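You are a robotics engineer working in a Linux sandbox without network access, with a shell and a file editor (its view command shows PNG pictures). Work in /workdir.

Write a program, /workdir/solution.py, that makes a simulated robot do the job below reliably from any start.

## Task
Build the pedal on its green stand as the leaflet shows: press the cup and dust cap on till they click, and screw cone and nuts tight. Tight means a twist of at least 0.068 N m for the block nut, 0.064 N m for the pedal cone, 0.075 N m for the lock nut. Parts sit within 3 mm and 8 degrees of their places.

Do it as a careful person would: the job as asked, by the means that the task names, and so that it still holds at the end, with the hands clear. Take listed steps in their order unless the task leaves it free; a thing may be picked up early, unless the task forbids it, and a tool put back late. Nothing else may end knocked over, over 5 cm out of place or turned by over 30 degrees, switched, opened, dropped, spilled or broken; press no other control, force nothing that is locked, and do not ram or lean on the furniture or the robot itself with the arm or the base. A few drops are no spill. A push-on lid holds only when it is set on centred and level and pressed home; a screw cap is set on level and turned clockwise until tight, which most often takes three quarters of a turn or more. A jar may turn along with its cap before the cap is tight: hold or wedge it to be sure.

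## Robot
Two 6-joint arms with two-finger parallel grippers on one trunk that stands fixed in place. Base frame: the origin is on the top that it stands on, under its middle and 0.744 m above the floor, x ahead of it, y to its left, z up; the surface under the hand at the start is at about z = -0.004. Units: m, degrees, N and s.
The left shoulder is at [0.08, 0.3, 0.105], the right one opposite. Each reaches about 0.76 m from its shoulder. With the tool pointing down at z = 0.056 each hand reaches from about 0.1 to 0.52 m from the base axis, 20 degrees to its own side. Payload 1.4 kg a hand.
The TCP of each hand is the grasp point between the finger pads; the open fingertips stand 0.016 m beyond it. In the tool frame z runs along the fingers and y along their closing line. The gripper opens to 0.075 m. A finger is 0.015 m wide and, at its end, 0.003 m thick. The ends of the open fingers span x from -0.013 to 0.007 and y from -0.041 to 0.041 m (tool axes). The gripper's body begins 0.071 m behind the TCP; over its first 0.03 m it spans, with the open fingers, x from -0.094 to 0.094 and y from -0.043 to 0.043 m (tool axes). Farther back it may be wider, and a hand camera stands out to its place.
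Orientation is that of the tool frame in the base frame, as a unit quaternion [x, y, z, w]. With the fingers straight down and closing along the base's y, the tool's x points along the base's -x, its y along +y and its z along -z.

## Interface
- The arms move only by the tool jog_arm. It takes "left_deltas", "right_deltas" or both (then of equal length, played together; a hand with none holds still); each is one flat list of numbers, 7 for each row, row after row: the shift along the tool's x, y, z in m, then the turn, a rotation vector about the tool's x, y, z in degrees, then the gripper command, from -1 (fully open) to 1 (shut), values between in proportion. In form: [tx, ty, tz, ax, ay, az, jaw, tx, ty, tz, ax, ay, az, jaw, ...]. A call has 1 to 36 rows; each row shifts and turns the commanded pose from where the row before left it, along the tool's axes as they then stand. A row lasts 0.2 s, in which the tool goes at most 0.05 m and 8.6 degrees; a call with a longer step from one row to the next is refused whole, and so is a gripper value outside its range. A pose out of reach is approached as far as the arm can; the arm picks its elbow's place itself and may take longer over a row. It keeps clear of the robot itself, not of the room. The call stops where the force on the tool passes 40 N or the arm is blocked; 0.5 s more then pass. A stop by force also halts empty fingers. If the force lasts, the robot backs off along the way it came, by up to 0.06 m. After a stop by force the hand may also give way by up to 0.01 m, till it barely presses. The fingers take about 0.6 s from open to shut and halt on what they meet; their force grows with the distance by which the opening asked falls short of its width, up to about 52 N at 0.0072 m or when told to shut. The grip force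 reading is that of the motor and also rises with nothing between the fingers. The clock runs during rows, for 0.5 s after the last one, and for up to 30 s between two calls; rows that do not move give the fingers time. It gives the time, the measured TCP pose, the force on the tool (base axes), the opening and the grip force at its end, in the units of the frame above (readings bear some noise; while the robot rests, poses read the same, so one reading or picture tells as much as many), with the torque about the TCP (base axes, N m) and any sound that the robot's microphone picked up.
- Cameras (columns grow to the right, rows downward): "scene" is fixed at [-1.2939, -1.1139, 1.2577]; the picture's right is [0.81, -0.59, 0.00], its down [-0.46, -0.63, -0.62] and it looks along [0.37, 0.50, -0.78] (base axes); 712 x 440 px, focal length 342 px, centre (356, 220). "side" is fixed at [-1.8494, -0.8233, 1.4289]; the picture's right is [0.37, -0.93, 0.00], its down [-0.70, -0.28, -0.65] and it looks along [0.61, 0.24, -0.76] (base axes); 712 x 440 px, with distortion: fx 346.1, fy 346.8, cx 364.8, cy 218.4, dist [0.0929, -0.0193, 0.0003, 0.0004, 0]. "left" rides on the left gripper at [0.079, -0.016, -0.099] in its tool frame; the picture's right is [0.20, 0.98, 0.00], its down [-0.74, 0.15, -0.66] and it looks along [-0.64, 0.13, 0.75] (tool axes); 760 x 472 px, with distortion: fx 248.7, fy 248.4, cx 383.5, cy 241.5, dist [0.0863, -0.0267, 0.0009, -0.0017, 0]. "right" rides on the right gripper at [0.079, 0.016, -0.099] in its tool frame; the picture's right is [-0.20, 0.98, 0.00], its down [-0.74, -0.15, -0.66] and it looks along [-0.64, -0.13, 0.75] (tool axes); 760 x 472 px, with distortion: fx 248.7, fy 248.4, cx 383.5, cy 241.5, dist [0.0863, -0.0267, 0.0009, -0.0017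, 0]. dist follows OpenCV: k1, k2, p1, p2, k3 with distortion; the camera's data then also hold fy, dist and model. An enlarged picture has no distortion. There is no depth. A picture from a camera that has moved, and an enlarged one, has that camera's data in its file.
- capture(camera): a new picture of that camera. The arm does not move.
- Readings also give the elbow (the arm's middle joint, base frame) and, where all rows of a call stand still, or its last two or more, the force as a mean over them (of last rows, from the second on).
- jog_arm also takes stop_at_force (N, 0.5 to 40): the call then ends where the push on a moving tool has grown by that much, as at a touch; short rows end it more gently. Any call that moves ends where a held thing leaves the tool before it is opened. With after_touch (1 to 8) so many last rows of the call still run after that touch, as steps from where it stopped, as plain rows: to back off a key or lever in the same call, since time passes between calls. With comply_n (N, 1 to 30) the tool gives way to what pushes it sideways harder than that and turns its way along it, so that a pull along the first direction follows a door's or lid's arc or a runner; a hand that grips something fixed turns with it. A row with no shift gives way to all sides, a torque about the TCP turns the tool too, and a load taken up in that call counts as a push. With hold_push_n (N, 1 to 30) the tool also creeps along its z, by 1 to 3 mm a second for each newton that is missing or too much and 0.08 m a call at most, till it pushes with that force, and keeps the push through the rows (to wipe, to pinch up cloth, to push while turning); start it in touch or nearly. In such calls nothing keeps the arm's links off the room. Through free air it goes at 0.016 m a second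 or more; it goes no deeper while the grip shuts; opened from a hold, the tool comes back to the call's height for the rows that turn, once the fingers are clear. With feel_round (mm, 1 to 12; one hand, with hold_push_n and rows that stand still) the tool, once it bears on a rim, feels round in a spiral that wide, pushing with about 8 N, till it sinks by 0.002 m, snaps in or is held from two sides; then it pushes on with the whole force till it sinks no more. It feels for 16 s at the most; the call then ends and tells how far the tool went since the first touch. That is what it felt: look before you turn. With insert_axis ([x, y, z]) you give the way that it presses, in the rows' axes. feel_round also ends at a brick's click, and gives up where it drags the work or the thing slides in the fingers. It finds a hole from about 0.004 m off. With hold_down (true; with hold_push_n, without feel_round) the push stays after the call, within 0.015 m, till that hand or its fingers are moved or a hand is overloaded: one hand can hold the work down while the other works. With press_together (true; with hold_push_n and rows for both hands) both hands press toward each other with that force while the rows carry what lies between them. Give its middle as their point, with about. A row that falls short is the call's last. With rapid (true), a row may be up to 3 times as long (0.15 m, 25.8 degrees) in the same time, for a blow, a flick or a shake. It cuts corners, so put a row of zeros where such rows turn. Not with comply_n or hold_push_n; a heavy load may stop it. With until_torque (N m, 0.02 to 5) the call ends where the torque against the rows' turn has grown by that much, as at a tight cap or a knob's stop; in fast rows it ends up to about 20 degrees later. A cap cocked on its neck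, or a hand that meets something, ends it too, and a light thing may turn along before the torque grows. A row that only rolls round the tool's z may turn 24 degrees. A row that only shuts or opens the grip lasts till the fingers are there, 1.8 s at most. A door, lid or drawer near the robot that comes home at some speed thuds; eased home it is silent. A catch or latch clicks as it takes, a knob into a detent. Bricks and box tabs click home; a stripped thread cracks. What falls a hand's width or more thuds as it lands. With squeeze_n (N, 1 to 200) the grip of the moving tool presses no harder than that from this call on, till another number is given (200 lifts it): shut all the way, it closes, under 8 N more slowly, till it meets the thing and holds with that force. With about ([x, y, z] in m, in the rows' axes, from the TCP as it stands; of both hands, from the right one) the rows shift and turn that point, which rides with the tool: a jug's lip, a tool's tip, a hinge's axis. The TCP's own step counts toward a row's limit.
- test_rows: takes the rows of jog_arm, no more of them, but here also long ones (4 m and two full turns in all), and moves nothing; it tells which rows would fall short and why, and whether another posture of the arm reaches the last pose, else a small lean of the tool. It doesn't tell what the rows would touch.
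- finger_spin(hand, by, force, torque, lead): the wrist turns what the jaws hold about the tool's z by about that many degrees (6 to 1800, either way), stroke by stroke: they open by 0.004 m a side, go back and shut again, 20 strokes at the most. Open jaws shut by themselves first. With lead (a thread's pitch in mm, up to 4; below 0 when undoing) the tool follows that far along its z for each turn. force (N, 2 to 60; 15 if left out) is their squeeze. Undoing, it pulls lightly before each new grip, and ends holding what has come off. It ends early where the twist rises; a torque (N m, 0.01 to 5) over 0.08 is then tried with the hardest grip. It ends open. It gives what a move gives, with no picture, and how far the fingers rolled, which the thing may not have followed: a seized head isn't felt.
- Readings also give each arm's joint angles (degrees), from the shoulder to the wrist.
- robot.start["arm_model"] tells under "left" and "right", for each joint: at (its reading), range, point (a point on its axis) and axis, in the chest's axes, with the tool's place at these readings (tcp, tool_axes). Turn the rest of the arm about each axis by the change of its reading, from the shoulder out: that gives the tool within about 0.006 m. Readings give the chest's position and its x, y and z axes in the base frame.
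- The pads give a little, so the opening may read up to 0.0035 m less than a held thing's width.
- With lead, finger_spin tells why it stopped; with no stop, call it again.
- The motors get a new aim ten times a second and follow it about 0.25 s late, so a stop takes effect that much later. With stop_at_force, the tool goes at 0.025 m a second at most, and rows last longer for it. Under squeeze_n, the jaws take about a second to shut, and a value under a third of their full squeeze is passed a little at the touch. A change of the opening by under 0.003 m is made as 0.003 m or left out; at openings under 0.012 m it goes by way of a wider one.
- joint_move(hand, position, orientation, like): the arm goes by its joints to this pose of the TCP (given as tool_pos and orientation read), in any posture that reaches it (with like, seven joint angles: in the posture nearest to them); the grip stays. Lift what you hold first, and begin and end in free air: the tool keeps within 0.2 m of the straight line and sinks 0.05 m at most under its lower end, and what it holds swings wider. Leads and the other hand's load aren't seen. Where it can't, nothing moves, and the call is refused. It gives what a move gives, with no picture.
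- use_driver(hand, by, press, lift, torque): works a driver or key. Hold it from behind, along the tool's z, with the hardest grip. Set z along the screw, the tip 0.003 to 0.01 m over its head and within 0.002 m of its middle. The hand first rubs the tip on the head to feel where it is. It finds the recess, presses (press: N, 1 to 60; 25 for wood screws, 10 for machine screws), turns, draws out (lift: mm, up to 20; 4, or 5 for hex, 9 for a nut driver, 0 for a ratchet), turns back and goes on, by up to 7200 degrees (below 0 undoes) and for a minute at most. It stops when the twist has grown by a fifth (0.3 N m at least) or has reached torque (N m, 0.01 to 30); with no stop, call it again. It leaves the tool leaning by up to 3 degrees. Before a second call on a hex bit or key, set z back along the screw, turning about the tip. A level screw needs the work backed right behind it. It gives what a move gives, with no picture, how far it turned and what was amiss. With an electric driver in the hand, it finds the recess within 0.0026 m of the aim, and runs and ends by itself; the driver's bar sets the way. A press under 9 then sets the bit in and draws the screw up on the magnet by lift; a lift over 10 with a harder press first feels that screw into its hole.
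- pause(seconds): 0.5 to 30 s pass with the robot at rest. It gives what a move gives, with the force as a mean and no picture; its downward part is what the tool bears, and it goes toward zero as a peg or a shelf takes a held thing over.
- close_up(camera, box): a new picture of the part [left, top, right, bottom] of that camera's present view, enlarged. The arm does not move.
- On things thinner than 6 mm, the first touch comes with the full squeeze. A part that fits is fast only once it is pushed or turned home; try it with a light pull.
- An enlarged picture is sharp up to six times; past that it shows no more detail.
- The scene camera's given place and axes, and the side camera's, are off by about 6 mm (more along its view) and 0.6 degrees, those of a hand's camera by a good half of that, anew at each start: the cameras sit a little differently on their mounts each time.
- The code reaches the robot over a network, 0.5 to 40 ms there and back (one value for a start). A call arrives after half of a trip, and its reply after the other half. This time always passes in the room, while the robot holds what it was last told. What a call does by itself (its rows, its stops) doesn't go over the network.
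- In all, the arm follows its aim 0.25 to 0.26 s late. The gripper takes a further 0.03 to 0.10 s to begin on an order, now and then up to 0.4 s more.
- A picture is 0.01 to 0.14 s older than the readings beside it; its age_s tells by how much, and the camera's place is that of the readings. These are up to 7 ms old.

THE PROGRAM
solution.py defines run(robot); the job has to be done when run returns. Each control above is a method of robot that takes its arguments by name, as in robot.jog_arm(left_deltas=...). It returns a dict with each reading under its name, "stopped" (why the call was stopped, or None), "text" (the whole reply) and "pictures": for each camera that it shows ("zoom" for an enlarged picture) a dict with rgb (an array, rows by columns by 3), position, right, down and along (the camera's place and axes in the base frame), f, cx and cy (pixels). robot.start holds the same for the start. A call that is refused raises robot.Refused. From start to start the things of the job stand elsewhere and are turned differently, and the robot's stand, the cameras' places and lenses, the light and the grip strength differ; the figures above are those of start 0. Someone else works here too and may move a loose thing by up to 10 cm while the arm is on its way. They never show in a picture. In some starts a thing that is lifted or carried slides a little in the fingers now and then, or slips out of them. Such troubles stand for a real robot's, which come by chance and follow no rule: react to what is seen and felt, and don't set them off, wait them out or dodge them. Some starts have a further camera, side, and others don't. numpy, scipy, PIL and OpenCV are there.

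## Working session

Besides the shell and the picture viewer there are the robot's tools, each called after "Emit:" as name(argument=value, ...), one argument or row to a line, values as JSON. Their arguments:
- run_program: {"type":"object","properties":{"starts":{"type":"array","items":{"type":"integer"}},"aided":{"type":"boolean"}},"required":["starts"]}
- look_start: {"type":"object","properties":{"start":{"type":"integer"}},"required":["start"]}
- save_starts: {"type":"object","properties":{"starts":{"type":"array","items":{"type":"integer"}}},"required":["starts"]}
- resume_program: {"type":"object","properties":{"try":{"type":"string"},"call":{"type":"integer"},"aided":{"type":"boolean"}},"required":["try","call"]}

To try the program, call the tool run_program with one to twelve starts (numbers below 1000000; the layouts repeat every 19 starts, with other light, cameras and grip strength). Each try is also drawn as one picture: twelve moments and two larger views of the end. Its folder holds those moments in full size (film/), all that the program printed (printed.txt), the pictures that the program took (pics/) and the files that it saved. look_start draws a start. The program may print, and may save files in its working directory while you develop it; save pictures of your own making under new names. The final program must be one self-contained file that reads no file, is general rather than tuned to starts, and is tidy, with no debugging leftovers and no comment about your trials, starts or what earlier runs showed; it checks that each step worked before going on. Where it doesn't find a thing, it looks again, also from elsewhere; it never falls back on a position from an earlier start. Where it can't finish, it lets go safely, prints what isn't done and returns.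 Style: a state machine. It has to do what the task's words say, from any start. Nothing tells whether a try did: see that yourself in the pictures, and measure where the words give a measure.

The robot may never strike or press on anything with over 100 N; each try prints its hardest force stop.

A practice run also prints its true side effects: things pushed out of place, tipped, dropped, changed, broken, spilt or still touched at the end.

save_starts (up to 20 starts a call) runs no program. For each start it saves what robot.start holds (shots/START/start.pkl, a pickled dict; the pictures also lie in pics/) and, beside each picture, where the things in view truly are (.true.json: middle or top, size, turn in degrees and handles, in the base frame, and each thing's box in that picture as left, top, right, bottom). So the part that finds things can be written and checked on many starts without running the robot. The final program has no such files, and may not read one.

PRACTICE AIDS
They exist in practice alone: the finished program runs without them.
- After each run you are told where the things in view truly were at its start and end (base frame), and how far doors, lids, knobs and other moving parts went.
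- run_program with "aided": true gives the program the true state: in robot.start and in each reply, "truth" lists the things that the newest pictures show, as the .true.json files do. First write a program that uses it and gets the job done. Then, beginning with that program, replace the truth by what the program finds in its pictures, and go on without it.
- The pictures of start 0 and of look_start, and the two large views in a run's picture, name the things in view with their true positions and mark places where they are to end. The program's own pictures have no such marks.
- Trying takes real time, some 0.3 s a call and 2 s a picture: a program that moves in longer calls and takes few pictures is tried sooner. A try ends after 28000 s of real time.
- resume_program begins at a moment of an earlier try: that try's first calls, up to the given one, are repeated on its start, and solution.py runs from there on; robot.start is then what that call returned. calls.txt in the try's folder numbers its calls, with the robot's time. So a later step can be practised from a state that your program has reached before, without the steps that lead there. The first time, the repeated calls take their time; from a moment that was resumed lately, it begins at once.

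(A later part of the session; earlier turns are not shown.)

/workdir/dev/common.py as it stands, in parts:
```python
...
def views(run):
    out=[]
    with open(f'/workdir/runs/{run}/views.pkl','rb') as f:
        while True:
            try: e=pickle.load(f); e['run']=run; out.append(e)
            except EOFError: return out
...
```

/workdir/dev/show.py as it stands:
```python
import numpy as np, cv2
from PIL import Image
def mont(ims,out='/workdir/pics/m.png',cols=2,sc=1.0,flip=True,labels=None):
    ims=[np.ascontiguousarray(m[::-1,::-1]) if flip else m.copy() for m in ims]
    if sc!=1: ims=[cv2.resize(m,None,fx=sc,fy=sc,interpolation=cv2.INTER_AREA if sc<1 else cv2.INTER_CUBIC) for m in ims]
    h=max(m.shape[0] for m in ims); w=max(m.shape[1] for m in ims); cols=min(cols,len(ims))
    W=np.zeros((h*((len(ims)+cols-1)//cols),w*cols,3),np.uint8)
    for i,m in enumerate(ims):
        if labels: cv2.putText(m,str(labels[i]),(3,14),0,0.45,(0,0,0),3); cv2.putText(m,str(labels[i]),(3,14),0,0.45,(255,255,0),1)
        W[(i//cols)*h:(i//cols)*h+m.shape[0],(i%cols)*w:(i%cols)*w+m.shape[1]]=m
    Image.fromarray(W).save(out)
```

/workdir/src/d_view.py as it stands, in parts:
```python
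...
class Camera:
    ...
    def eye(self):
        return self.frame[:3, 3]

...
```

```bash
cd /workdir && for r in runs/017* runs/018*; do echo $r; grep -n -E "push|pressing|!!|==" $r/log.txt | cut -c1-230 | tail -40; done
```

```text
runs/017_start18
1:[1018 1243s] == block nut
187:[1258 1635s] == cup
360:  pressing right lean 19.999999999999993 150.0
376:  push 4 [-0.47 -0.34 -3.22] [-4.4  -4.2  -2.8   0.02 -0.05 -0.02] tau [ 0.1   0.68  1.83  1.54 -0.    0.04] lag [-0.08  0.68  0.72  0.78  0.1   0.04] 0.0208 None
377:  push 8 [-0.08 -0.56 -3.94] [-2.   -2.3   3.5   0.02 -0.02 -0.02] tau [-0.08 -1.63 -0.52  0.54  0.01  0.02] lag [-0.07  1.74  1.43  1.49  0.18  0.05] 0.0208 None
378:  push 12 [ 0.12 -0.51 -4.72] [-1.3  -1.1   7.3   0.03 -0.03  0.  ] tau [ 0.08 -3.09 -1.87  0.02 -0.07  0.02] lag [-0.02  2.8   2.11  2.29  0.32  0.03] 0.0208 None
379:  push 16 [-0.13 -0.86 -5.52] [-2.3  -1.9   9.7  -0.04 -0.02  0.01] tau [ 0.16 -4.08 -2.28  0.28 -0.07  0.01] lag [-0.05  3.79  2.9   3.03  0.45  0.04] 0.0208 None
380:  push 20 [ 0.31 -1.43 -7.1 ] [-3.5  -3.9  13.1  -0.02  0.05 -0.01] tau [-0.08 -5.54 -2.81  0.72 -0.06  0.04] lag [-0.08  4.68  3.69  3.6   0.51 -0.  ] 0.0208 None
381:  !! 1506 jog_arm {'heard': 'snap'} ['heard: snap']
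382:  push 24 [ 0.39 -1.64 -8.29] [-0.8   0.6  19.5  -0.28  0.02 -0.04] tau [ 0.38 -7.64 -5.38 -0.6  -0.08  0.05] lag [-0.06  5.58  4.53  4.25  0.65 -0.05] 0.0208 None
383:  push 28 [  1.16  -3.1  -10.31] [-2.6  -2.7  20.   -0.15 -0.02 -0.03] tau [-0.02 -8.14 -4.96  0.17  0.02  0.03] lag [-0.18  6.65  4.95  4.96  0.71 -0.02] 0.0208 None
384:  push 32 [  1.14  -3.18 -14.12] [-1.7  -1.5  23.5  -0.11 -0.04 -0.01] tau [ 0.08 -9.49 -6.22 -0.32 -0.05  0.02] lag [-0.17  7.26  5.64  5.72  0.85 -0.05] 0.0208 None
385:  push 36 [  1.21  -3.05 -15.88] [-2.4  -2.1  25.5  -0.09 -0.06  0.01] tau [  0.14 -10.37  -6.63  -0.18  -0.08   0.01] lag [-0.15  8.14  6.37  6.5   0.93 -0.04] 0.0208 None
393:[1515 1880s] == ball cage
483:[1645 2007s] == cone
667:  !! 1875 jog_arm {'stopped': 'stopped in row 20 (left hand): the held thing left the tool; the commanded pose is now the measured one', 'stopped in row 20 (left hand)': 'the held thing left the tool; the commanded pose is now
runs/018_start18
1:[1732 2100s] == cone
180:  !! 1913 jog_arm {'stopped': 'stopped in row 13 (left hand): the held thing left the tool; the commanded pose is now the measured one', 'stopped in row 13 (left hand)': 'the held thing left the tool; the commanded pose is now
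263:  !! 1991 jog_arm {'stopped': 'stopped in row 13 (left hand): the held thing left the tool; the commanded pose is now the measured one', 'stopped in row 13 (left hand)': 'the held thing left the tool; the commanded pose is now
293:  !! 2018 jog_arm {'stopped': 'stopped in row 4 (left hand): the held thing left the tool; the commanded pose is now the measured one', 'stopped in row 4 (left hand)': 'the held thing left the tool; the commanded pose is now t
342:[2065 2699s] == washer
453:  !! 2228 jog_arm {'heard': 'thud'} ['heard: thud']
462:[2231 2861s] == lock nut
1040:[2806 3867s] == dust cap
1182:  pressing right lean 19.999999999999993 150.0
1198:  push 4 [-4.22 -5.3   0.28] [-1.1  -1.1   0.7   0.09  0.01 -0.01] tau [ 0.02 -0.49 -0.04  0.27 -0.07  0.04] lag [-0.89  0.78  1.39  0.51  0.11  0.11] 0.0 None
1199:  push 8 [-3.17 -7.09 -4.05] [-0.9  -2.4   2.1   0.07  0.05 -0.01] tau [-0.42 -1.08 -0.27  0.45  0.08  0.  ] lag [-0.99  1.2   2.33  0.64  0.14  0.11] 0.0 None
```

```bash
cd /workdir && dev/lg 018_start18 | sed -n '1040,1210p' | cut -c1-170; cat dev/ov.py
```

```text
[2806 3867s] == dust cap
 part 229 r 0.77/205 [0.1 4.3 -2.]
 part 230 r 0.73/205 [0.6 0.3 2.]
 part 231 r 0.74/204 [0.3 0.4 -0.1]
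 part 232 r 0.74/205 [1.5 0.7 -0.2]
 part 233 r 0.75/205 [-0.1 -0.2 0.1]
 part 234 r 0.76/205 [-1.5 -0.7 -0.3]
 grasp r [-0.6 0.4 -0.8 -1.1 -0.7 0.5] width 0.0248 0.026000000000000002 21.6
 part 235 r 0.76/162 [0.3 -0. 0.4]
 hold True 0.0248 [9.2 -0.0 22.1] [-0.5 -0.0 -0.8]
 part 236 r 0.73/162 [0. 0. 0.]
 hold True 0.0248 [9.1 -0.1 22.1] [-0.5 -0.0 -0.8]
[2851 3921s] carry
 part 237 r 0.75/161 [-0.1 0.1 -0.2]
 hold True 0.0248 [9.1 -0.1 22.3] [-0.5 -0.0 -0.8]
 crept [-0.2 0.2 0.7]
 pedal 238 l 0.45/411 [0.3 0.7 0.4]
 part 238 l 0.69/150 [4.1 -2.2 1.7]
 part 239 r 0.68/160 [-0.2 0.2 -0.1]
 pedal 239 r 0.45/489 [0.5 -0.4 -0.2]
 at [-0.3 -4.4 194.3] lean [-0.6 -0.4] yaw -178.7 
 pedal 240 l 0.43/391 [-0. 0. 0.]
 part 240 l 0.72/139 [-2. -1.9 -1.7]
 part 241 r 0.73/160 [-0.1 0.2 -0.]
 pedal 241 r 0.45/484 [0.1 -0. -0.]
 at [-6.0 1.0 173.2] lean [1.0 -0.6] yaw -179.6 
 pedal 242 l 0.44/390 [0. 0. 0.1]
 part 242 l 0.69/129 [0.8 0.9 0.5]
 part 243 r 0.74/160 [-0. 0. -0.1]
 pedal 243 r 0.46/486 [-0.5 -0.5 0.]
 at [-2.7 2.5 174.3] lean [0.1 -1.2] yaw -180.0 
 pedal 244 l 0.43/390 [-0. -0. 0.]
 part 244 l 0.72/136 [0.1 0.4 -0.]
 part 245 r 0.76/160 [-0.1 0.1 -0.]
 pedal 245 r 0.44/488 [-0.4 -0.2 0.1]
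 at [-3.3 2.4 174.4] lean [0.7 -0.8] yaw 178.9 
 pedal 246 l 0.42/389 [0. -0. 0.]
 part 246 l 0.71/138 [0.1 -0.3 -0.3]
 part 247 r 0.67/160 [-0. 0. -0.]
 pedal 247 r 0.47/465 [0.5 -0.1 -0.]
 at [-1.7 0.7 167.8] lean [-0.1 -0.9] yaw -178.8 
 pedal 248 l 0.43/394 [0. -0. 0.]
 part 248 l 0.67/136 [0.1 0.5 -0.2]
 part 249 r 0.69/160 [-0. 0. 0.]
 pedal 249 r 0.45/464 [-0. -0.1 0.]
 at [-1.7 1.5 168.7] lean [-0.2 -1.4] yaw -178.2 
 pedal 250 l 0.42/392 [0. 0. 0.]
 part 250 l 0.71/137 [0.1 0.1 0.2]
 part 251 r 0.69/160 [-0. 0. -0.]
 pedal 251 r 0.43/470 [0.1 -0.1 0.]
 at [-2.4 1.3 170.0] lean [0.2 -1.1] yaw -178.6 
 pedal 252 l 0.42/393 [-0. -0. -0.]
 part 252 l 0.71/138 [-0. 0. -0.]
 part 253 r 0.68/160 [-0. 0. -0.]
 pedal 253 r 0.44/470 [-0. -0.1 0.]
 at [-2.4 1.4 170.0] lean [0.3 -1.1] yaw -178.6 
 pedal 254 l 0.42/394 [-0. -0. -0.]
 part 254 l 0.70/138 [-0. -0. -0.]
 part 255 r 0.68/160 [-0. 0. -0.]
 pedal 255 r 0.44/473 [0. -0.1 0.]
 at [-2.4 1.4 170.0] lean [0.3 -1.0] yaw -178.6 
 pedal 256 l 0.42/394 [-0. -0. -0.]
 part 256 l 0.69/138 [0.1 0. -0.]
 part 257 r 0.69/160 [-0. 0.1 0.]
 pedal 257 r 0.43/470 [0. -0.1 0.]
 at [-2.4 1.4 170.0] lean [0.3 -1.1] yaw -178.7 
 pedal 258 l 0.42/394 [0. -0. 0.]
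 part 258 l 0.60/141 [-0.2 -0.6 0.]
 part 259 r 0.66/155 [-0. 0.1 0.2]
 pedal 259 r 0.44/475 [0.2 -0.3 -0.]
 at [-2.4 0.9 170.1] lean [0.0 -0.6] yaw -179.9 
 pedal 260 l 0.43/394 [0. -0. 0.]
 part 260 l None
 part 261 r 0.47/109 [0. -0. 0.6]
 pedal 261 r 0.46/540 [0.2 -0.5 -0.2]
 at [-2.5 1.3 171.] lean [-0.5 0.1] yaw 178.1 
 entering
 pedal 262 l 0.43/375 [0. -0. -0.]
 part 262 l None
 part 263 r None
 pedal 263 r 0.52/519 [1.1 -0.4 0.3]
 at [0.8 -0.6 161.6] lean [-1.7 0.9] yaw 178.0 
 entered True
 pedal 264 l 0.43/360 [-0. 0. -0.]
 part 264 l None
 part 265 r None
 pedal 265 r 0.52/471 [-0.2 -0.8 0.6]
 at [-0.7 0.5 147.8] lean [-0.2 -0.2] yaw 174.0 
 pedal 266 l 0.43/354 [-0. 0. -0.]
 part 266 l None
 part 267 r None
 pedal 267 r 0.51/442 [0.1 0.3 0.4]
 at [-0.7 -0.8 147.3] lean [0.1 0.4] yaw 172.8 
 entering
 pedal 268 l 0.40/302 [-0. 0. -0.]
 part 268 l None
 part 269 r None
 pedal 269 r 0.47/386 [0.2 -0.3 -0.4]
 at [-0.7 -0.8 147.2] lean [0.0 0.4] yaw 172.7 
 entering
 pedal 270 l 0.39/292 [-0. 0. -0.]
 part 270 l None
 part 271 r None
 pedal 271 r 0.51/341 [-0.2 -0.2 -0.7]
 at [-0.0 -0.9 146.2] lean [-0.2 0.5] yaw 173.0 
 entering
 pedal 272 l 0.39/293 [-0. -0. -0.]
 part 272 l None
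 part 273 r None
 pedal 273 r 0.52/345 [-0.3 -0.3 0.1]
 at [-0.0 -0.9 146.3] lean [-0.4 0.6] yaw 172.9 
 entering
 pedal 274 l 0.41/296 [-0. 0. -0.]
 part 274 l None
 part 275 r None
 pedal 275 r 0.51/348 [0. -0.2 0.1]
 at [-0.0 -0.9 146.4] lean [-0.7 0.8] yaw 173.0 
 entering
 pedal 276 l 0.41/292 [-0. 0. -0.]
 part 276 l None
 part 277 r None
 pedal 277 r 0.51/348 [-0. 0. 0.]
 at [-0.1 -0.8 146.3] lean [-0.7 0.8] yaw 173.0 
 entering
 pedal 278 l 0.40/292 [-0. -0. -0.]
 part 278 l None
 part 279 r None
 pedal 279 r 0.51/348 [0. -0. 0.]
 at [-0.1 -0.8 146.3] lean [-0.7 0.8] yaw 173.0 
 entered False
 pedal 280 l 0.42/312 [-0. -0. 0.]
 part 280 l 0.50/191 [-1.2 0.5 -6.]
 part 281 r None
 pedal 281 r 0.45/398 [-0.7 -0.4 -1.1]
 at [-4.4 -0.7 141.1] lean [11.5 1.2] yaw 159.2 
 released
 pedal 282 l 0.49/208 [-0. -0. -0.]
 part 282 l 0.85/194 [0. 0.3 1.5]
 pedal 283 r 0.55/299 [1.5 2.1 -1.1]
 part 283 r 0.80/205 [-0.4 0.7 -0.9]
 at [0.0 0.2 142.5] lean [-0.5 0.0] yaw 158.9 
[2982 4031s] CHECKPOINT 11.5
 pressing r lean 19.999999999999993 150.0
 pedal 284 r 0.62/243 [0.7 2.2 -0.4]
 part 284 r 0.77/204 [-0.5 0.4 -0.9]
 at [0.0 0.2 142.5] lean [-0.5 0.0] yaw 158.5 
 pedal 285 r 0.61/352 [-1.1 -1.7 0.9]
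 part 285 r 0.78/204 [-0.3 0.2 -0.5]
 at [-0.0 0.2 142.5] lean [-0.5 -0.0] yaw 158.4 
 pedal 286 r 0.66/350 [1.2 -0.7 0.5]
 part 286 r 0.81/194 [-0.3 0.3 -0.6]
 at [-0.0 0.2 142.5] lean [-0.5 -0.] yaw 158.3 
 pedal 287 r 0.65/318 [-0.2 0.1 0.6]
 part 287 r 0.80/194 [-0.2 0.2 -0.5]
 at [-0.0 0.2 142.5] lean [-0.5 0.0] yaw 158.2 
 pedal 288 r 0.65/318 [-0.1 -0.1 0.3]
 part 288 r 0.80/188 [-0.2 0.2 -0.4]
 at [-0.0 0.2 142.5] lean [-0.5 0.0] yaw 158.2 
 push 4 [-4.2 -5.3 0.2] [-1.1 -1.1 0.7 0.0 0.0 -0.0] tau [0.0 -0.4 -0.0 0.2 -0.0 0.0] lag [-0.8 0.7 1.3 0.5 0.1 0.1] 0.0 None
 push 8 [-3.1 -7.0 -4.0] [-0.9 -2.4 2.1 0.0 0.0 -0.0] tau [-0.4 -1.0 -0.2 0.4 0.0 0.] lag [-0.9 1.2 2.3 0.6 0.1 0.1] 0.0 None
 pedal 289 r 0.58/346 [2.3 -0.7 -1.]
 part 289 r 0.79/204 [-0.6 0.5 -1.1]
 at [-0.4 0.6 141.8] lean [-0.4 0.0] yaw 158.2 
[3024 4079s] fixed None
 sight 290 r 0.5 [-0.7 0.3 0.1 -0.3 -0.2 -0.3]
 stand moved [-0.0 0.1 0. 0. 0. 0.2]
[3026 4083s] CHECKPOINT 12
"""overlay: ov.py run n n n ... [-raw] [-c cols]"""
from common import *
KINDS={s.kind.name:s.kind for s in STEPS}
def overlay(e,raw=False,hands=True):
    v=view(e); im=v.rgb.copy()
    if raw: return im
    im=draw(v,[(STAND,HERE)],im,(0,255,255))
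    for name,F,held in e['parts']:
        if F is not None: im=draw(v,[(KINDS[name].shape,F)],im,(255,0,0) if held else (255,0,255))
    if hands:
        v.blockers=[]
        for hand,w,mount,pts in e['arms']:
            im=draw(v,[(s,hand@pose(EY*k*w/2)) for k,s in FINGERS.items()],im,(255,255,0))
    return im
if __name__=='__main__':
    a=sys.argv[2:]; raw='-raw' in a; cols=2; sc=1
    for x in a:
        if x.startswith('-c'): cols=int(x[2:])
        if x.startswith('-s'): sc=float(x[2:])
    V={e['n']:e for e in views(sys.argv[1])}
    ims=[]
    for n in [int(x) for x in a if x[0]!='-']:
        im=np.ascontiguousarray(overlay(V[n],raw)[::-1,::-1]); im=cv2.resize(im,(int(760*sc),int(472*sc)),interpolation=cv2.INTER_AREA); cv2.putText(im,'%d %s'%(n,V[n]['side'][0]),(4,16),0,.55,(255,60,60),2); ims.append(im)
    while len(ims)%cols: ims.append(0*ims[0])
    cv2.imwrite('/workdir/pics/m.png',np.vstack([np.hstack(ims[i:i+cols]) for i in range(0,len(ims),cols)])[:,:,::-1])
```

```bash
cd /workdir && dev/lg 018_start18 | sed -n '342,462p' | cut -c1-170
```

```text
[2065 2699s] == washer
 part 59 r 0.88/215 [-0. 1.5 -1.6]
 part 60 r 0.81/213 [0.9 0.1 1.2]
 part 61 r 0.76/213 [0.7 1.4 0.5]
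 part 62 r 0.76/213 [-1.3 -1.1 -0.1]
 part 63 r 0.78/213 [0.4 0.5 0.]
 part 64 r 0.76/213 [-0.5 0. 0.7]
 grasp r [-1.6 -0.9 -1.2 -0.6 -5.1 0.4] width 0.0148 0.016 16.7
 part 65 r 0.72/151 [1.1 -0.7 -1.9]
 hold True 0.0148 [2.9 -0.1 12.4] [-0.5 -0.0 -0.8]
 part 66 r 0.71/151 [-0. -0. -0.]
 hold True 0.0148 [2.9 -0.1 12.4] [-0.5 -0.0 -0.8]
[2111 2757s] carry
 part 67 r 0.69/151 [0. 0. -0.]
 hold True 0.0148 [2.9 -0.1 12.4] [-0.5 -0.0 -0.8]
 pedal 68 l 0.50/457 [-0.1 0.8 -0.5]
 part 68 l 0.49/51 [1.4 -1.7 1.3]
 part 69 r 0.67/152 [-0. -0. 0.]
 pedal 69 r 0.51/506 [-0.5 -0.4 -0.1]
 at [-3.1 -5.9 195.0] lean [0.3 -1.5] yaw 16.4 
 pedal 70 l 0.48/454 [0. -0. -0.1]
 part 70 l 0.61/55 [-0.2 -0.2 -0.9]
 part 71 r 0.70/153 [-0. -0. -0.]
 pedal 71 r 0.51/501 [0.3 0.1 -0.2]
 at [-6.8 1.2 177.1] lean [0.6 -1.9] yaw 15.3 
 pedal 72 l 0.47/457 [-0. 0. -0.1]
 part 72 l 0.65/59 [-0. 0.1 0.2]
 part 73 r 0.67/153 [-0. -0. -0.]
 pedal 73 r 0.51/501 [0. 0.2 -0.1]
 at [-5.8 1.0 175.9] lean [-0.4 -3.3] yaw 15.9 
 pedal 74 l 0.49/457 [-0. 0. -0.]
 part 74 l 0.61/60 [-0.1 0.1 -0.2]
 part 75 r 0.67/153 [-0. -0. -0.]
 pedal 75 r 0.52/500 [-0.2 -0.1 0.1]
 at [-4.4 3.1 175.9] lean [0.4 -2.4] yaw 16.2 
 pedal 76 l 0.50/447 [0. 0. -0.]
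 part 76 l 0.65/59 [0. -0.2 -0.1]
 part 77 r 0.70/153 [-0. 0. 0.]
 pedal 77 r 0.52/500 [0.1 0.1 -0.1]
 at [-4.0 0.1 171.9] lean [-0.3 -2.4] yaw 15.9 
 pedal 78 l 0.50/439 [0. 0. -0.]
 part 78 l 0.61/54 [0.1 -0.1 0.3]
 part 79 r 0.67/153 [-0. -0. -0.]
 pedal 79 r 0.52/499 [-0.1 -0.1 0.]
 at [-1.9 1.3 170.1] lean [0.2 -1.0] yaw 15.0 
 pedal 80 l 0.49/442 [0. 0. -0.]
 part 80 l 0.59/64 [-0.1 0.2 -0.]
 part 81 r 0.67/153 [0. -0. -0.]
 pedal 81 r 0.51/493 [0.3 0.2 -0.1]
 at [-3.0 -0.6 169.3] lean [-0.5 -2.3] yaw 16.6 
 pedal 82 l 0.49/439 [0. 0. -0.]
 part 82 l 0.60/53 [0.1 -0.6 -0.4]
 part 83 r 0.69/151 [0. 0. 0.]
 pedal 83 r 0.52/495 [0.2 -0.1 -0.1]
 at [-2.8 -0.7 169.3] lean [0.1 -1.3] yaw 15.1 
 pedal 84 l 0.50/445 [0. 0. 0.]
 part 84 l 0.57/62 [-0.1 0.5 0.4]
 part 85 r 0.66/153 [-0. -0. -0.]
 pedal 85 r 0.52/503 [-0.4 -0.1 0.1]
 at [-2.3 2.0 171.3] lean [-0.4 -2.7] yaw 15.6 
 pedal 86 l 0.49/444 [0. 0. 0.]
 part 86 l 0.64/61 [0. 0. 0.1]
 part 87 r 0.68/153 [0. 0. -0.]
 pedal 87 r 0.52/498 [0.1 0.1 -0.]
 at [-2.9 1.4 171.3] lean [-0.5 -3.1] yaw 16.7 
 pedal 88 l 0.50/437 [0. 0. -0.]
 part 88 l 0.62/55 [0.1 -0.2 0.]
 part 89 r 0.67/152 [0. -0. -0.]
 pedal 89 r 0.52/499 [-0.2 -0.1 0.1]
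 at [-1.9 1.1 170.0] lean [-0.5 -2.6] yaw 14.5 
 pedal 90 l 0.50/438 [0. 0. 0.]
 part 90 l 0.59/56 [-0.1 0.3 0.2]
 part 91 r 0.61/129 [0. -0. -0.1]
 pedal 91 r 0.52/496 [-0. 0.1 -0.]
 at [-2.0 1.4 169.8] lean [0.4 -3.1] yaw 17.9 
 entering
 pedal 92 l 0.51/431 [0. 0. -0.]
 part 92 l 0.47/23 [0.6 -1.5 -0.8]
 part 93 r None
 pedal 93 r 0.51/476 [0. -0.9 -0.6]
 at [0.2 -1.7 165.5] lean [0.2 -2.5] yaw 22.7 
 entering
 pedal 94 l 0.51/432 [0. 0. -0.]
 part 94 l None
 part 95 r None
 pedal 95 r 0.52/449 [1.8 1.9 -0.1]
 at [-3.3 -0.2 166.3] lean [2.5 -1.1] yaw 25.6 
 entering
 pedal 96 l 0.51/430 [0. -0. -0.]
 part 96 l None
 part 97 r None
 pedal 97 r 0.55/525 [-1. -1.6 0.2]
 at [-2.9 1.2 166.3] lean [2.2 -1.9] yaw 25.6 
 entering
 pedal 98 l 0.52/429 [-0. 0. -0.]
 part 98 l None
 part 99 r None
 pedal 99 r 0.54/506 [-0.1 -0.7 0.1]
 at [-1.4 0.8 165.1] lean [1.7 -2.0] yaw 26.1 
 entering
 pedal 100 l 0.52/431 [0. 0. 0.]
 part 100 l 0.39/69 [-1.2 0.4 -3.6]
 part 101 r None
 pedal 101 r 0.51/482 [-0. -0.4 -0.8]
 at [-2.3 1.1 161.3] lean [3.5 -0.8] yaw 32.9 
 entered True
 pedal 102 l 0.51/434 [0. 0. 0.]
 part 102 l None
 part 103 r None
 pedal 103 r 0.53/450 [1.8 2.5 -0.3]
 at [-5.2 1.1 165.1] lean [3.0 1.1] yaw 37.9 
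 !! 2228 jog_arm {'heard': 'thud'} ['heard: thud']
 released
 pedal 104 l 0.49/456 [-0. 0. -0.]
 part 104 l 0.61/25 [-0.6 1.1 -6.1]
 pedal 105 r 0.55/568 [-0.3 -0.1 0.4]
 part 105 r None
 at [-0.5 1.0 145.3] lean [-0.5 0.0] yaw 37.7 
[2231 2861s] CHECKPOINT 9.5
[2231 2861s] CHECKPOINT 10
[2231 2861s] == lock nut
```

```bash
cd /workdir/dev && python3 ov.py 018_start18 258 259 260 261 262 263 264 265 280 -s0.62 -c3
```

```text
(no output)
```

View /workdir/pics/m.png

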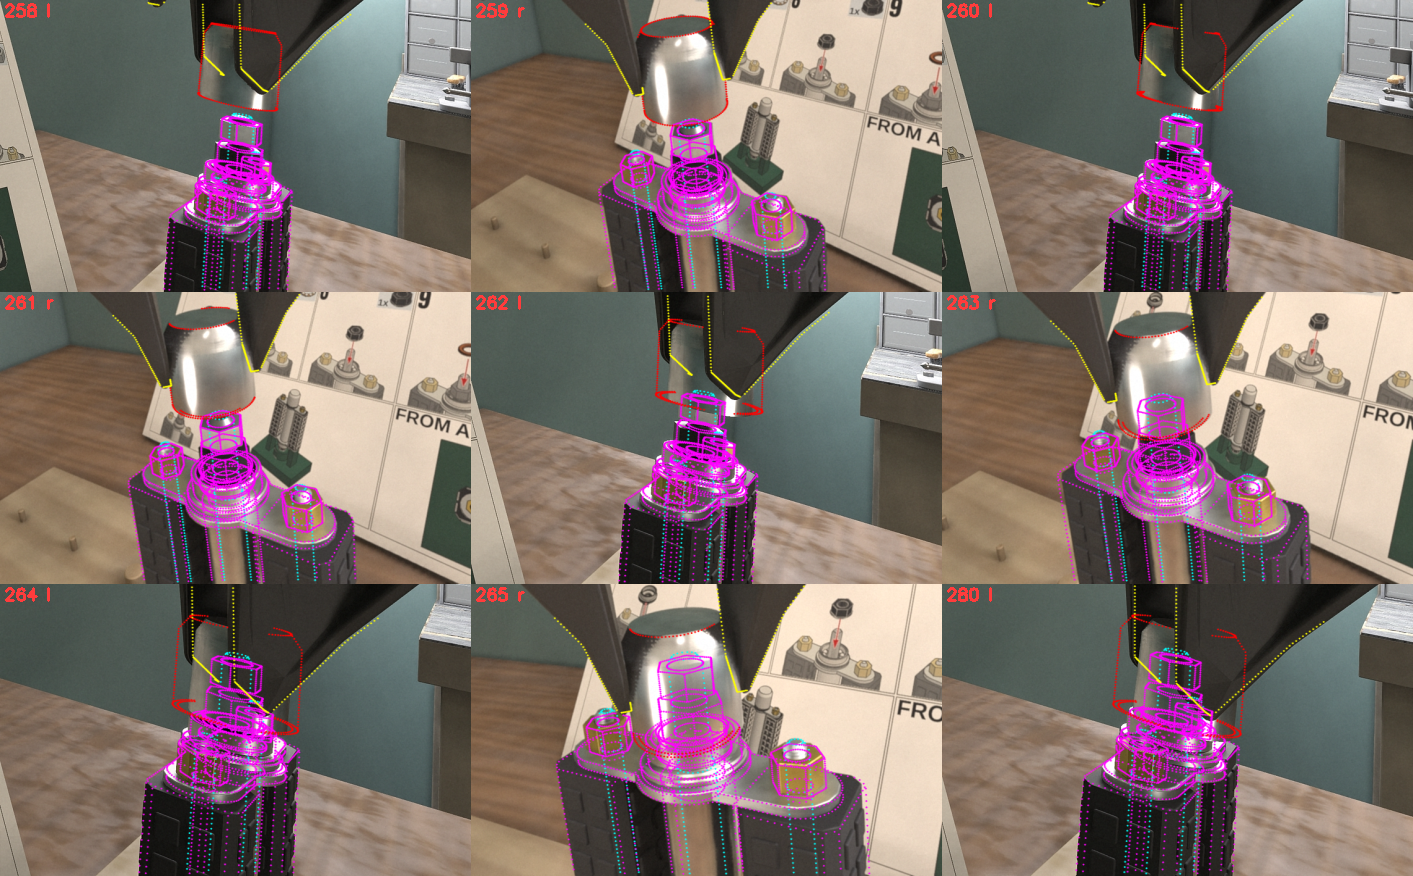

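```bash
cd /workdir/dev && python3 -c "
from common import *
for e in views('018_start18'):
    for name,F,held in e['parts']:
        if F is not None and held and (e['n']%4==0): print(e['n'],name,'%.1e'%np.abs(F[:3,:3]@F[:3,:3].T-np.eye(3)).max())
"
```

```text
68 washer 5.6e-13
72 washer 4.5e-11
76 washer 3.7e-09
80 washer 3.0e-07
84 washer 2.4e-05
88 washer 2.0e-03
92 washer 1.5e-01
96 washer 4.2e-01
100 washer 4.2e-01
112 lock nut 1.3e-13
116 lock nut 2.3e-12
120 lock nut 1.9e-10
124 lock nut 1.5e-08
128 lock nut 1.2e-06
132 lock nut 9.8e-05
136 lock nut 8.2e-03
140 lock nut 4.2e-01
236 dust cap 5.7e-13
240 dust cap 3.7e-11
244 dust cap 3.0e-09
248 dust cap 2.3e-07
252 dust cap 1.9e-05
256 dust cap 1.5e-03
260 dust cap 1.3e-01
264 dust cap 5.0e-01
268 dust cap 5.1e-01
272 dust cap 5.1e-01
276 dust cap 5.1e-01
280 dust cap 5.0e-01
```

```bash
cd /workdir && cd dev && python3 - <<'E'
import re,numpy as np
rows=[]
for run in ('017','018'):
    lean=36;name='';z=0
    for l in open(f'/workdir/runs/{run}_start18/log.txt'):
        if '==' in l: name=l.split('==')[1].strip()
        if l.startswith('  turning'): lean=float(l.split()[3])
        if l.startswith('  at '): z=float(re.findall(r'-?\d+\.?\d*',l)[2])
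        if l.startswith('  off'):
            v=[float(x) for x in re.findall(r'-?\d+\.?\d*(?:e-?\d+)?',l)]; F=np.array(v[3:6])
        if l.startswith('  turned'):
            w=l.split(); az=np.radians(float(w[1])); T=float(w[5].strip('[],'))
            r=-0.012*np.sin(np.radians(lean))*np.array([np.cos(az),np.sin(az),0])
            seat={'block nut':138,'cone':144.7,'lock nut':156.5}[name]
            if z>seat+.8: rows.append((name,np.degrees(az),T,np.cross(r,F)[2],*F))
for name in('block nut','cone','lock nut'):
    a=np.array([r[1:] for r in rows if r[0]==name]); print(name,len(a),'T %.3f sd %.3f'%(a[:,1].mean(),a[:,1].std()),'lever %.3f sd %.3f'%(a[:,2].mean(),a[:,2].std()),'sum sd %.3f'%(a[:,1]+a[:,2]).std(),'corr %.2f'%np.corrcoef(a[:,1],a[:,2])[0,1], a[:,3:].mean(0).round(1), a[:,3:].std(0).round(1))
E
which gcc cc g++ clang; python3 -c "import numba" ; python3 -c "import mujoco"; ./sc 017_start18 | head -40 | cut -c1-150
```

```text
[1018 1243s] == block nut
  turning left lean 21.0 107.59619940616192 115.0
z143.4 y85 | 108 w9.6 g15 : 9.6/15/8 9.6/15/5 9.6/15/11 9.6/15/12 9.6/15/8 9.6/14/7
z143.1 y23 | 108 w9.2 g23 : 9.2/24/11 9.2/23/14 9.2/23/10 9.2/23/11 9.2/23/7 9.2/23/6
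z142.5 y-37 | 108 w9.6 g15 : 9.6/15/7
z142.2 y-156 | 108 w9.2 g23 : 9.2/23/9
z141.9 y142 | 108 w9.6 g16 : 9.6/16/3
z141.6 y82 | 108 w9.6 g13 : 9.6/14/8
z141.0 y-36 | 108 w9.6 g13 : 9.6/13/8
z140.8 y-96 | 108 w9.6 g10 : 9.6/11/8
z140.4 y-156 | 108 w9.6 g12 : 9.6/13/9
z140.2 y83 | 108 w9.6 g14 : 9.6/14/8
z139.8 y23 | 108 w9.6 g14 : 9.6/14/9
z139.6 y-36 | 108 w9.6 g14 : 9.6/14/9
z139.3 y-155 | 108 w9.6 g14 : 9.6/13/7
z139.0 y143 | 108 w9.6 g11 : 9.6/11/9
z138.8 y83 | 108 w9.6 g13 : 9.6/13/14
z138.3 y23 | 54 w9.2 g32 : 9.2/31/10 9.2/32/11 9.2/32/10
z138.4 y-36 | 53 w9.2 g27 : 9.2/27/8 9.2/27/8 9.2/28/8
z138.0 y-97 | 108 w9.2 g25 : 9.2/25/9 9.2/25/6 9.2/24/6 9.2/25/9 9.2/25/10 9.2/25/12
z137.8 y143 | 53 w9.2 g26 : 9.2/26/16 9.2/26/8 9.2/26/10
z137.9 y83 | 54 w9.2 g29 : 9.2/29/10 9.2/29/11 9.2/29/19
z137.9 y23 | 54 w9.2 g29 : 9.2/30/18 9.2/30/19 9.6/31/19
z138.2 y-30 | 59 w9.2 g25 : 9.6/26/18 10.0/29/22
z138.4 y-62 | 87 w9.2 g28 : 9.2/29/22
[1258 1635s] == cup
  pressing right lean 19.999999999999993 150.0
  !! 1506 jog_arm {'heard': 'snap'} ['heard: snap']
[1515 1880s] == ball cage
[1645 2007s] == cone
  turning left lean 36.0 117.68743303068513 130.0
z150.6 y0 | 118 w15.2 g14 : 15.2/14/9 15.2/13/14 15.2/14/12 15.2/14/16 15.2/14/12 15.2/14/8
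z150.4 y-125 | 118 w15.6 g11 : 15.6/12/5 15.6/11/12 15.6/11/13 15.6/11/13 15.6/11/9 15.6/10/14
z150.0 y105 | 118 w15.2 g13 : 15.2/12/10
z149.6 y-27 | 118 w15.2 g12 : 15.2/12/8
z149.2 y-155 | 118 w16.0 g13 : 16.0/12/9
z148.9 y71 | 118 w16.0 g12 : 15.2/10/13
z148.6 y-49 | 118 w15.2 g9 : 13.6/10/11
z148.2 y-160 | 118 w15.6 g12 : 15.6/12/9Traceback (most recent call last):
  File "<stdin>", line 15, in <module>
NameError: name 'F' is not defined
which: no gcc in (/usr/local/sbin:/usr/local/bin:/usr/sbin:/usr/bin:/sbin:/bin)
which: no cc in (/usr/local/sbin:/usr/local/bin:/usr/sbin:/usr/bin:/sbin:/bin)
which: no g++ in (/usr/local/sbin:/usr/local/bin:/usr/sbin:/usr/bin:/sbin:/bin)
which: no clang in (/usr/local/sbin:/usr/local/bin:/usr/sbin:/usr/bin:/sbin:/bin)
Traceback (most recent call last):
  File "<string>", line 1, in <module>
    import numba
ModuleNotFoundError: No module named 'numba'
```

```bash
cd /workdir/dev && python3 - <<'E'
import re,numpy as np
rows=[]
for run in ('018',):
    lean=36;name='';z=0
    for l in open(f'/workdir/runs/{run}_start18/log.txt'):
        if '==' in l: name=l.split('==')[1].strip()
        if l.startswith('  turning'): lean=float(l.split()[3])
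        if l.startswith('  at '): z=float(re.findall(r'-?\d+\.?\d*',l)[2])
        if l.startswith('  off'):
            v=[float(x) for x in re.findall(r'-?\d+\.?\d*(?:e-?\d+)?',l)]; F=np.array(v[3:6])
        if l.startswith('  turned'):
            w=l.split(); az=np.radians(float(w[1])); T=float(w[5].strip('[],'))
            r=-0.012*np.sin(np.radians(lean))*np.array([np.cos(az),np.sin(az),0])
            seat={'block nut':138,'cone':144.7,'lock nut':156.5}[name]
            if z>seat+.8: rows.append((name,np.degrees(az),T,np.cross(r,F)[2],*F))
for name in('cone','lock nut'):
    a=np.array([r[1:] for r in rows if r[0]==name]); print(name,len(a),'T %.3f sd %.3f'%(a[:,1].mean(),a[:,1].std()),'lever %.3f sd %.3f'%(a[:,2].mean(),a[:,2].std()),'sum sd %.3f'%(a[:,1]+a[:,2]).std(),'corr %.2f'%np.corrcoef(a[:,1],a[:,2])[0,1], a[:,3:].mean(0).round(1), a[:,3:].std(0).round(1))
E
```

```text
cone 26 T 0.106 sd 0.019 lever -0.014 sd 0.027 sum sd 0.033 corr 0.01 [-5.8  2.6  1.4] [5.2 4.5 2.5]
lock nut 26 T 0.106 sd 0.024 lever -0.009 sd 0.030 sum sd 0.035 corr -0.19 [-6.3  1.6  0.4] [5.3 4.1 2.4]
```

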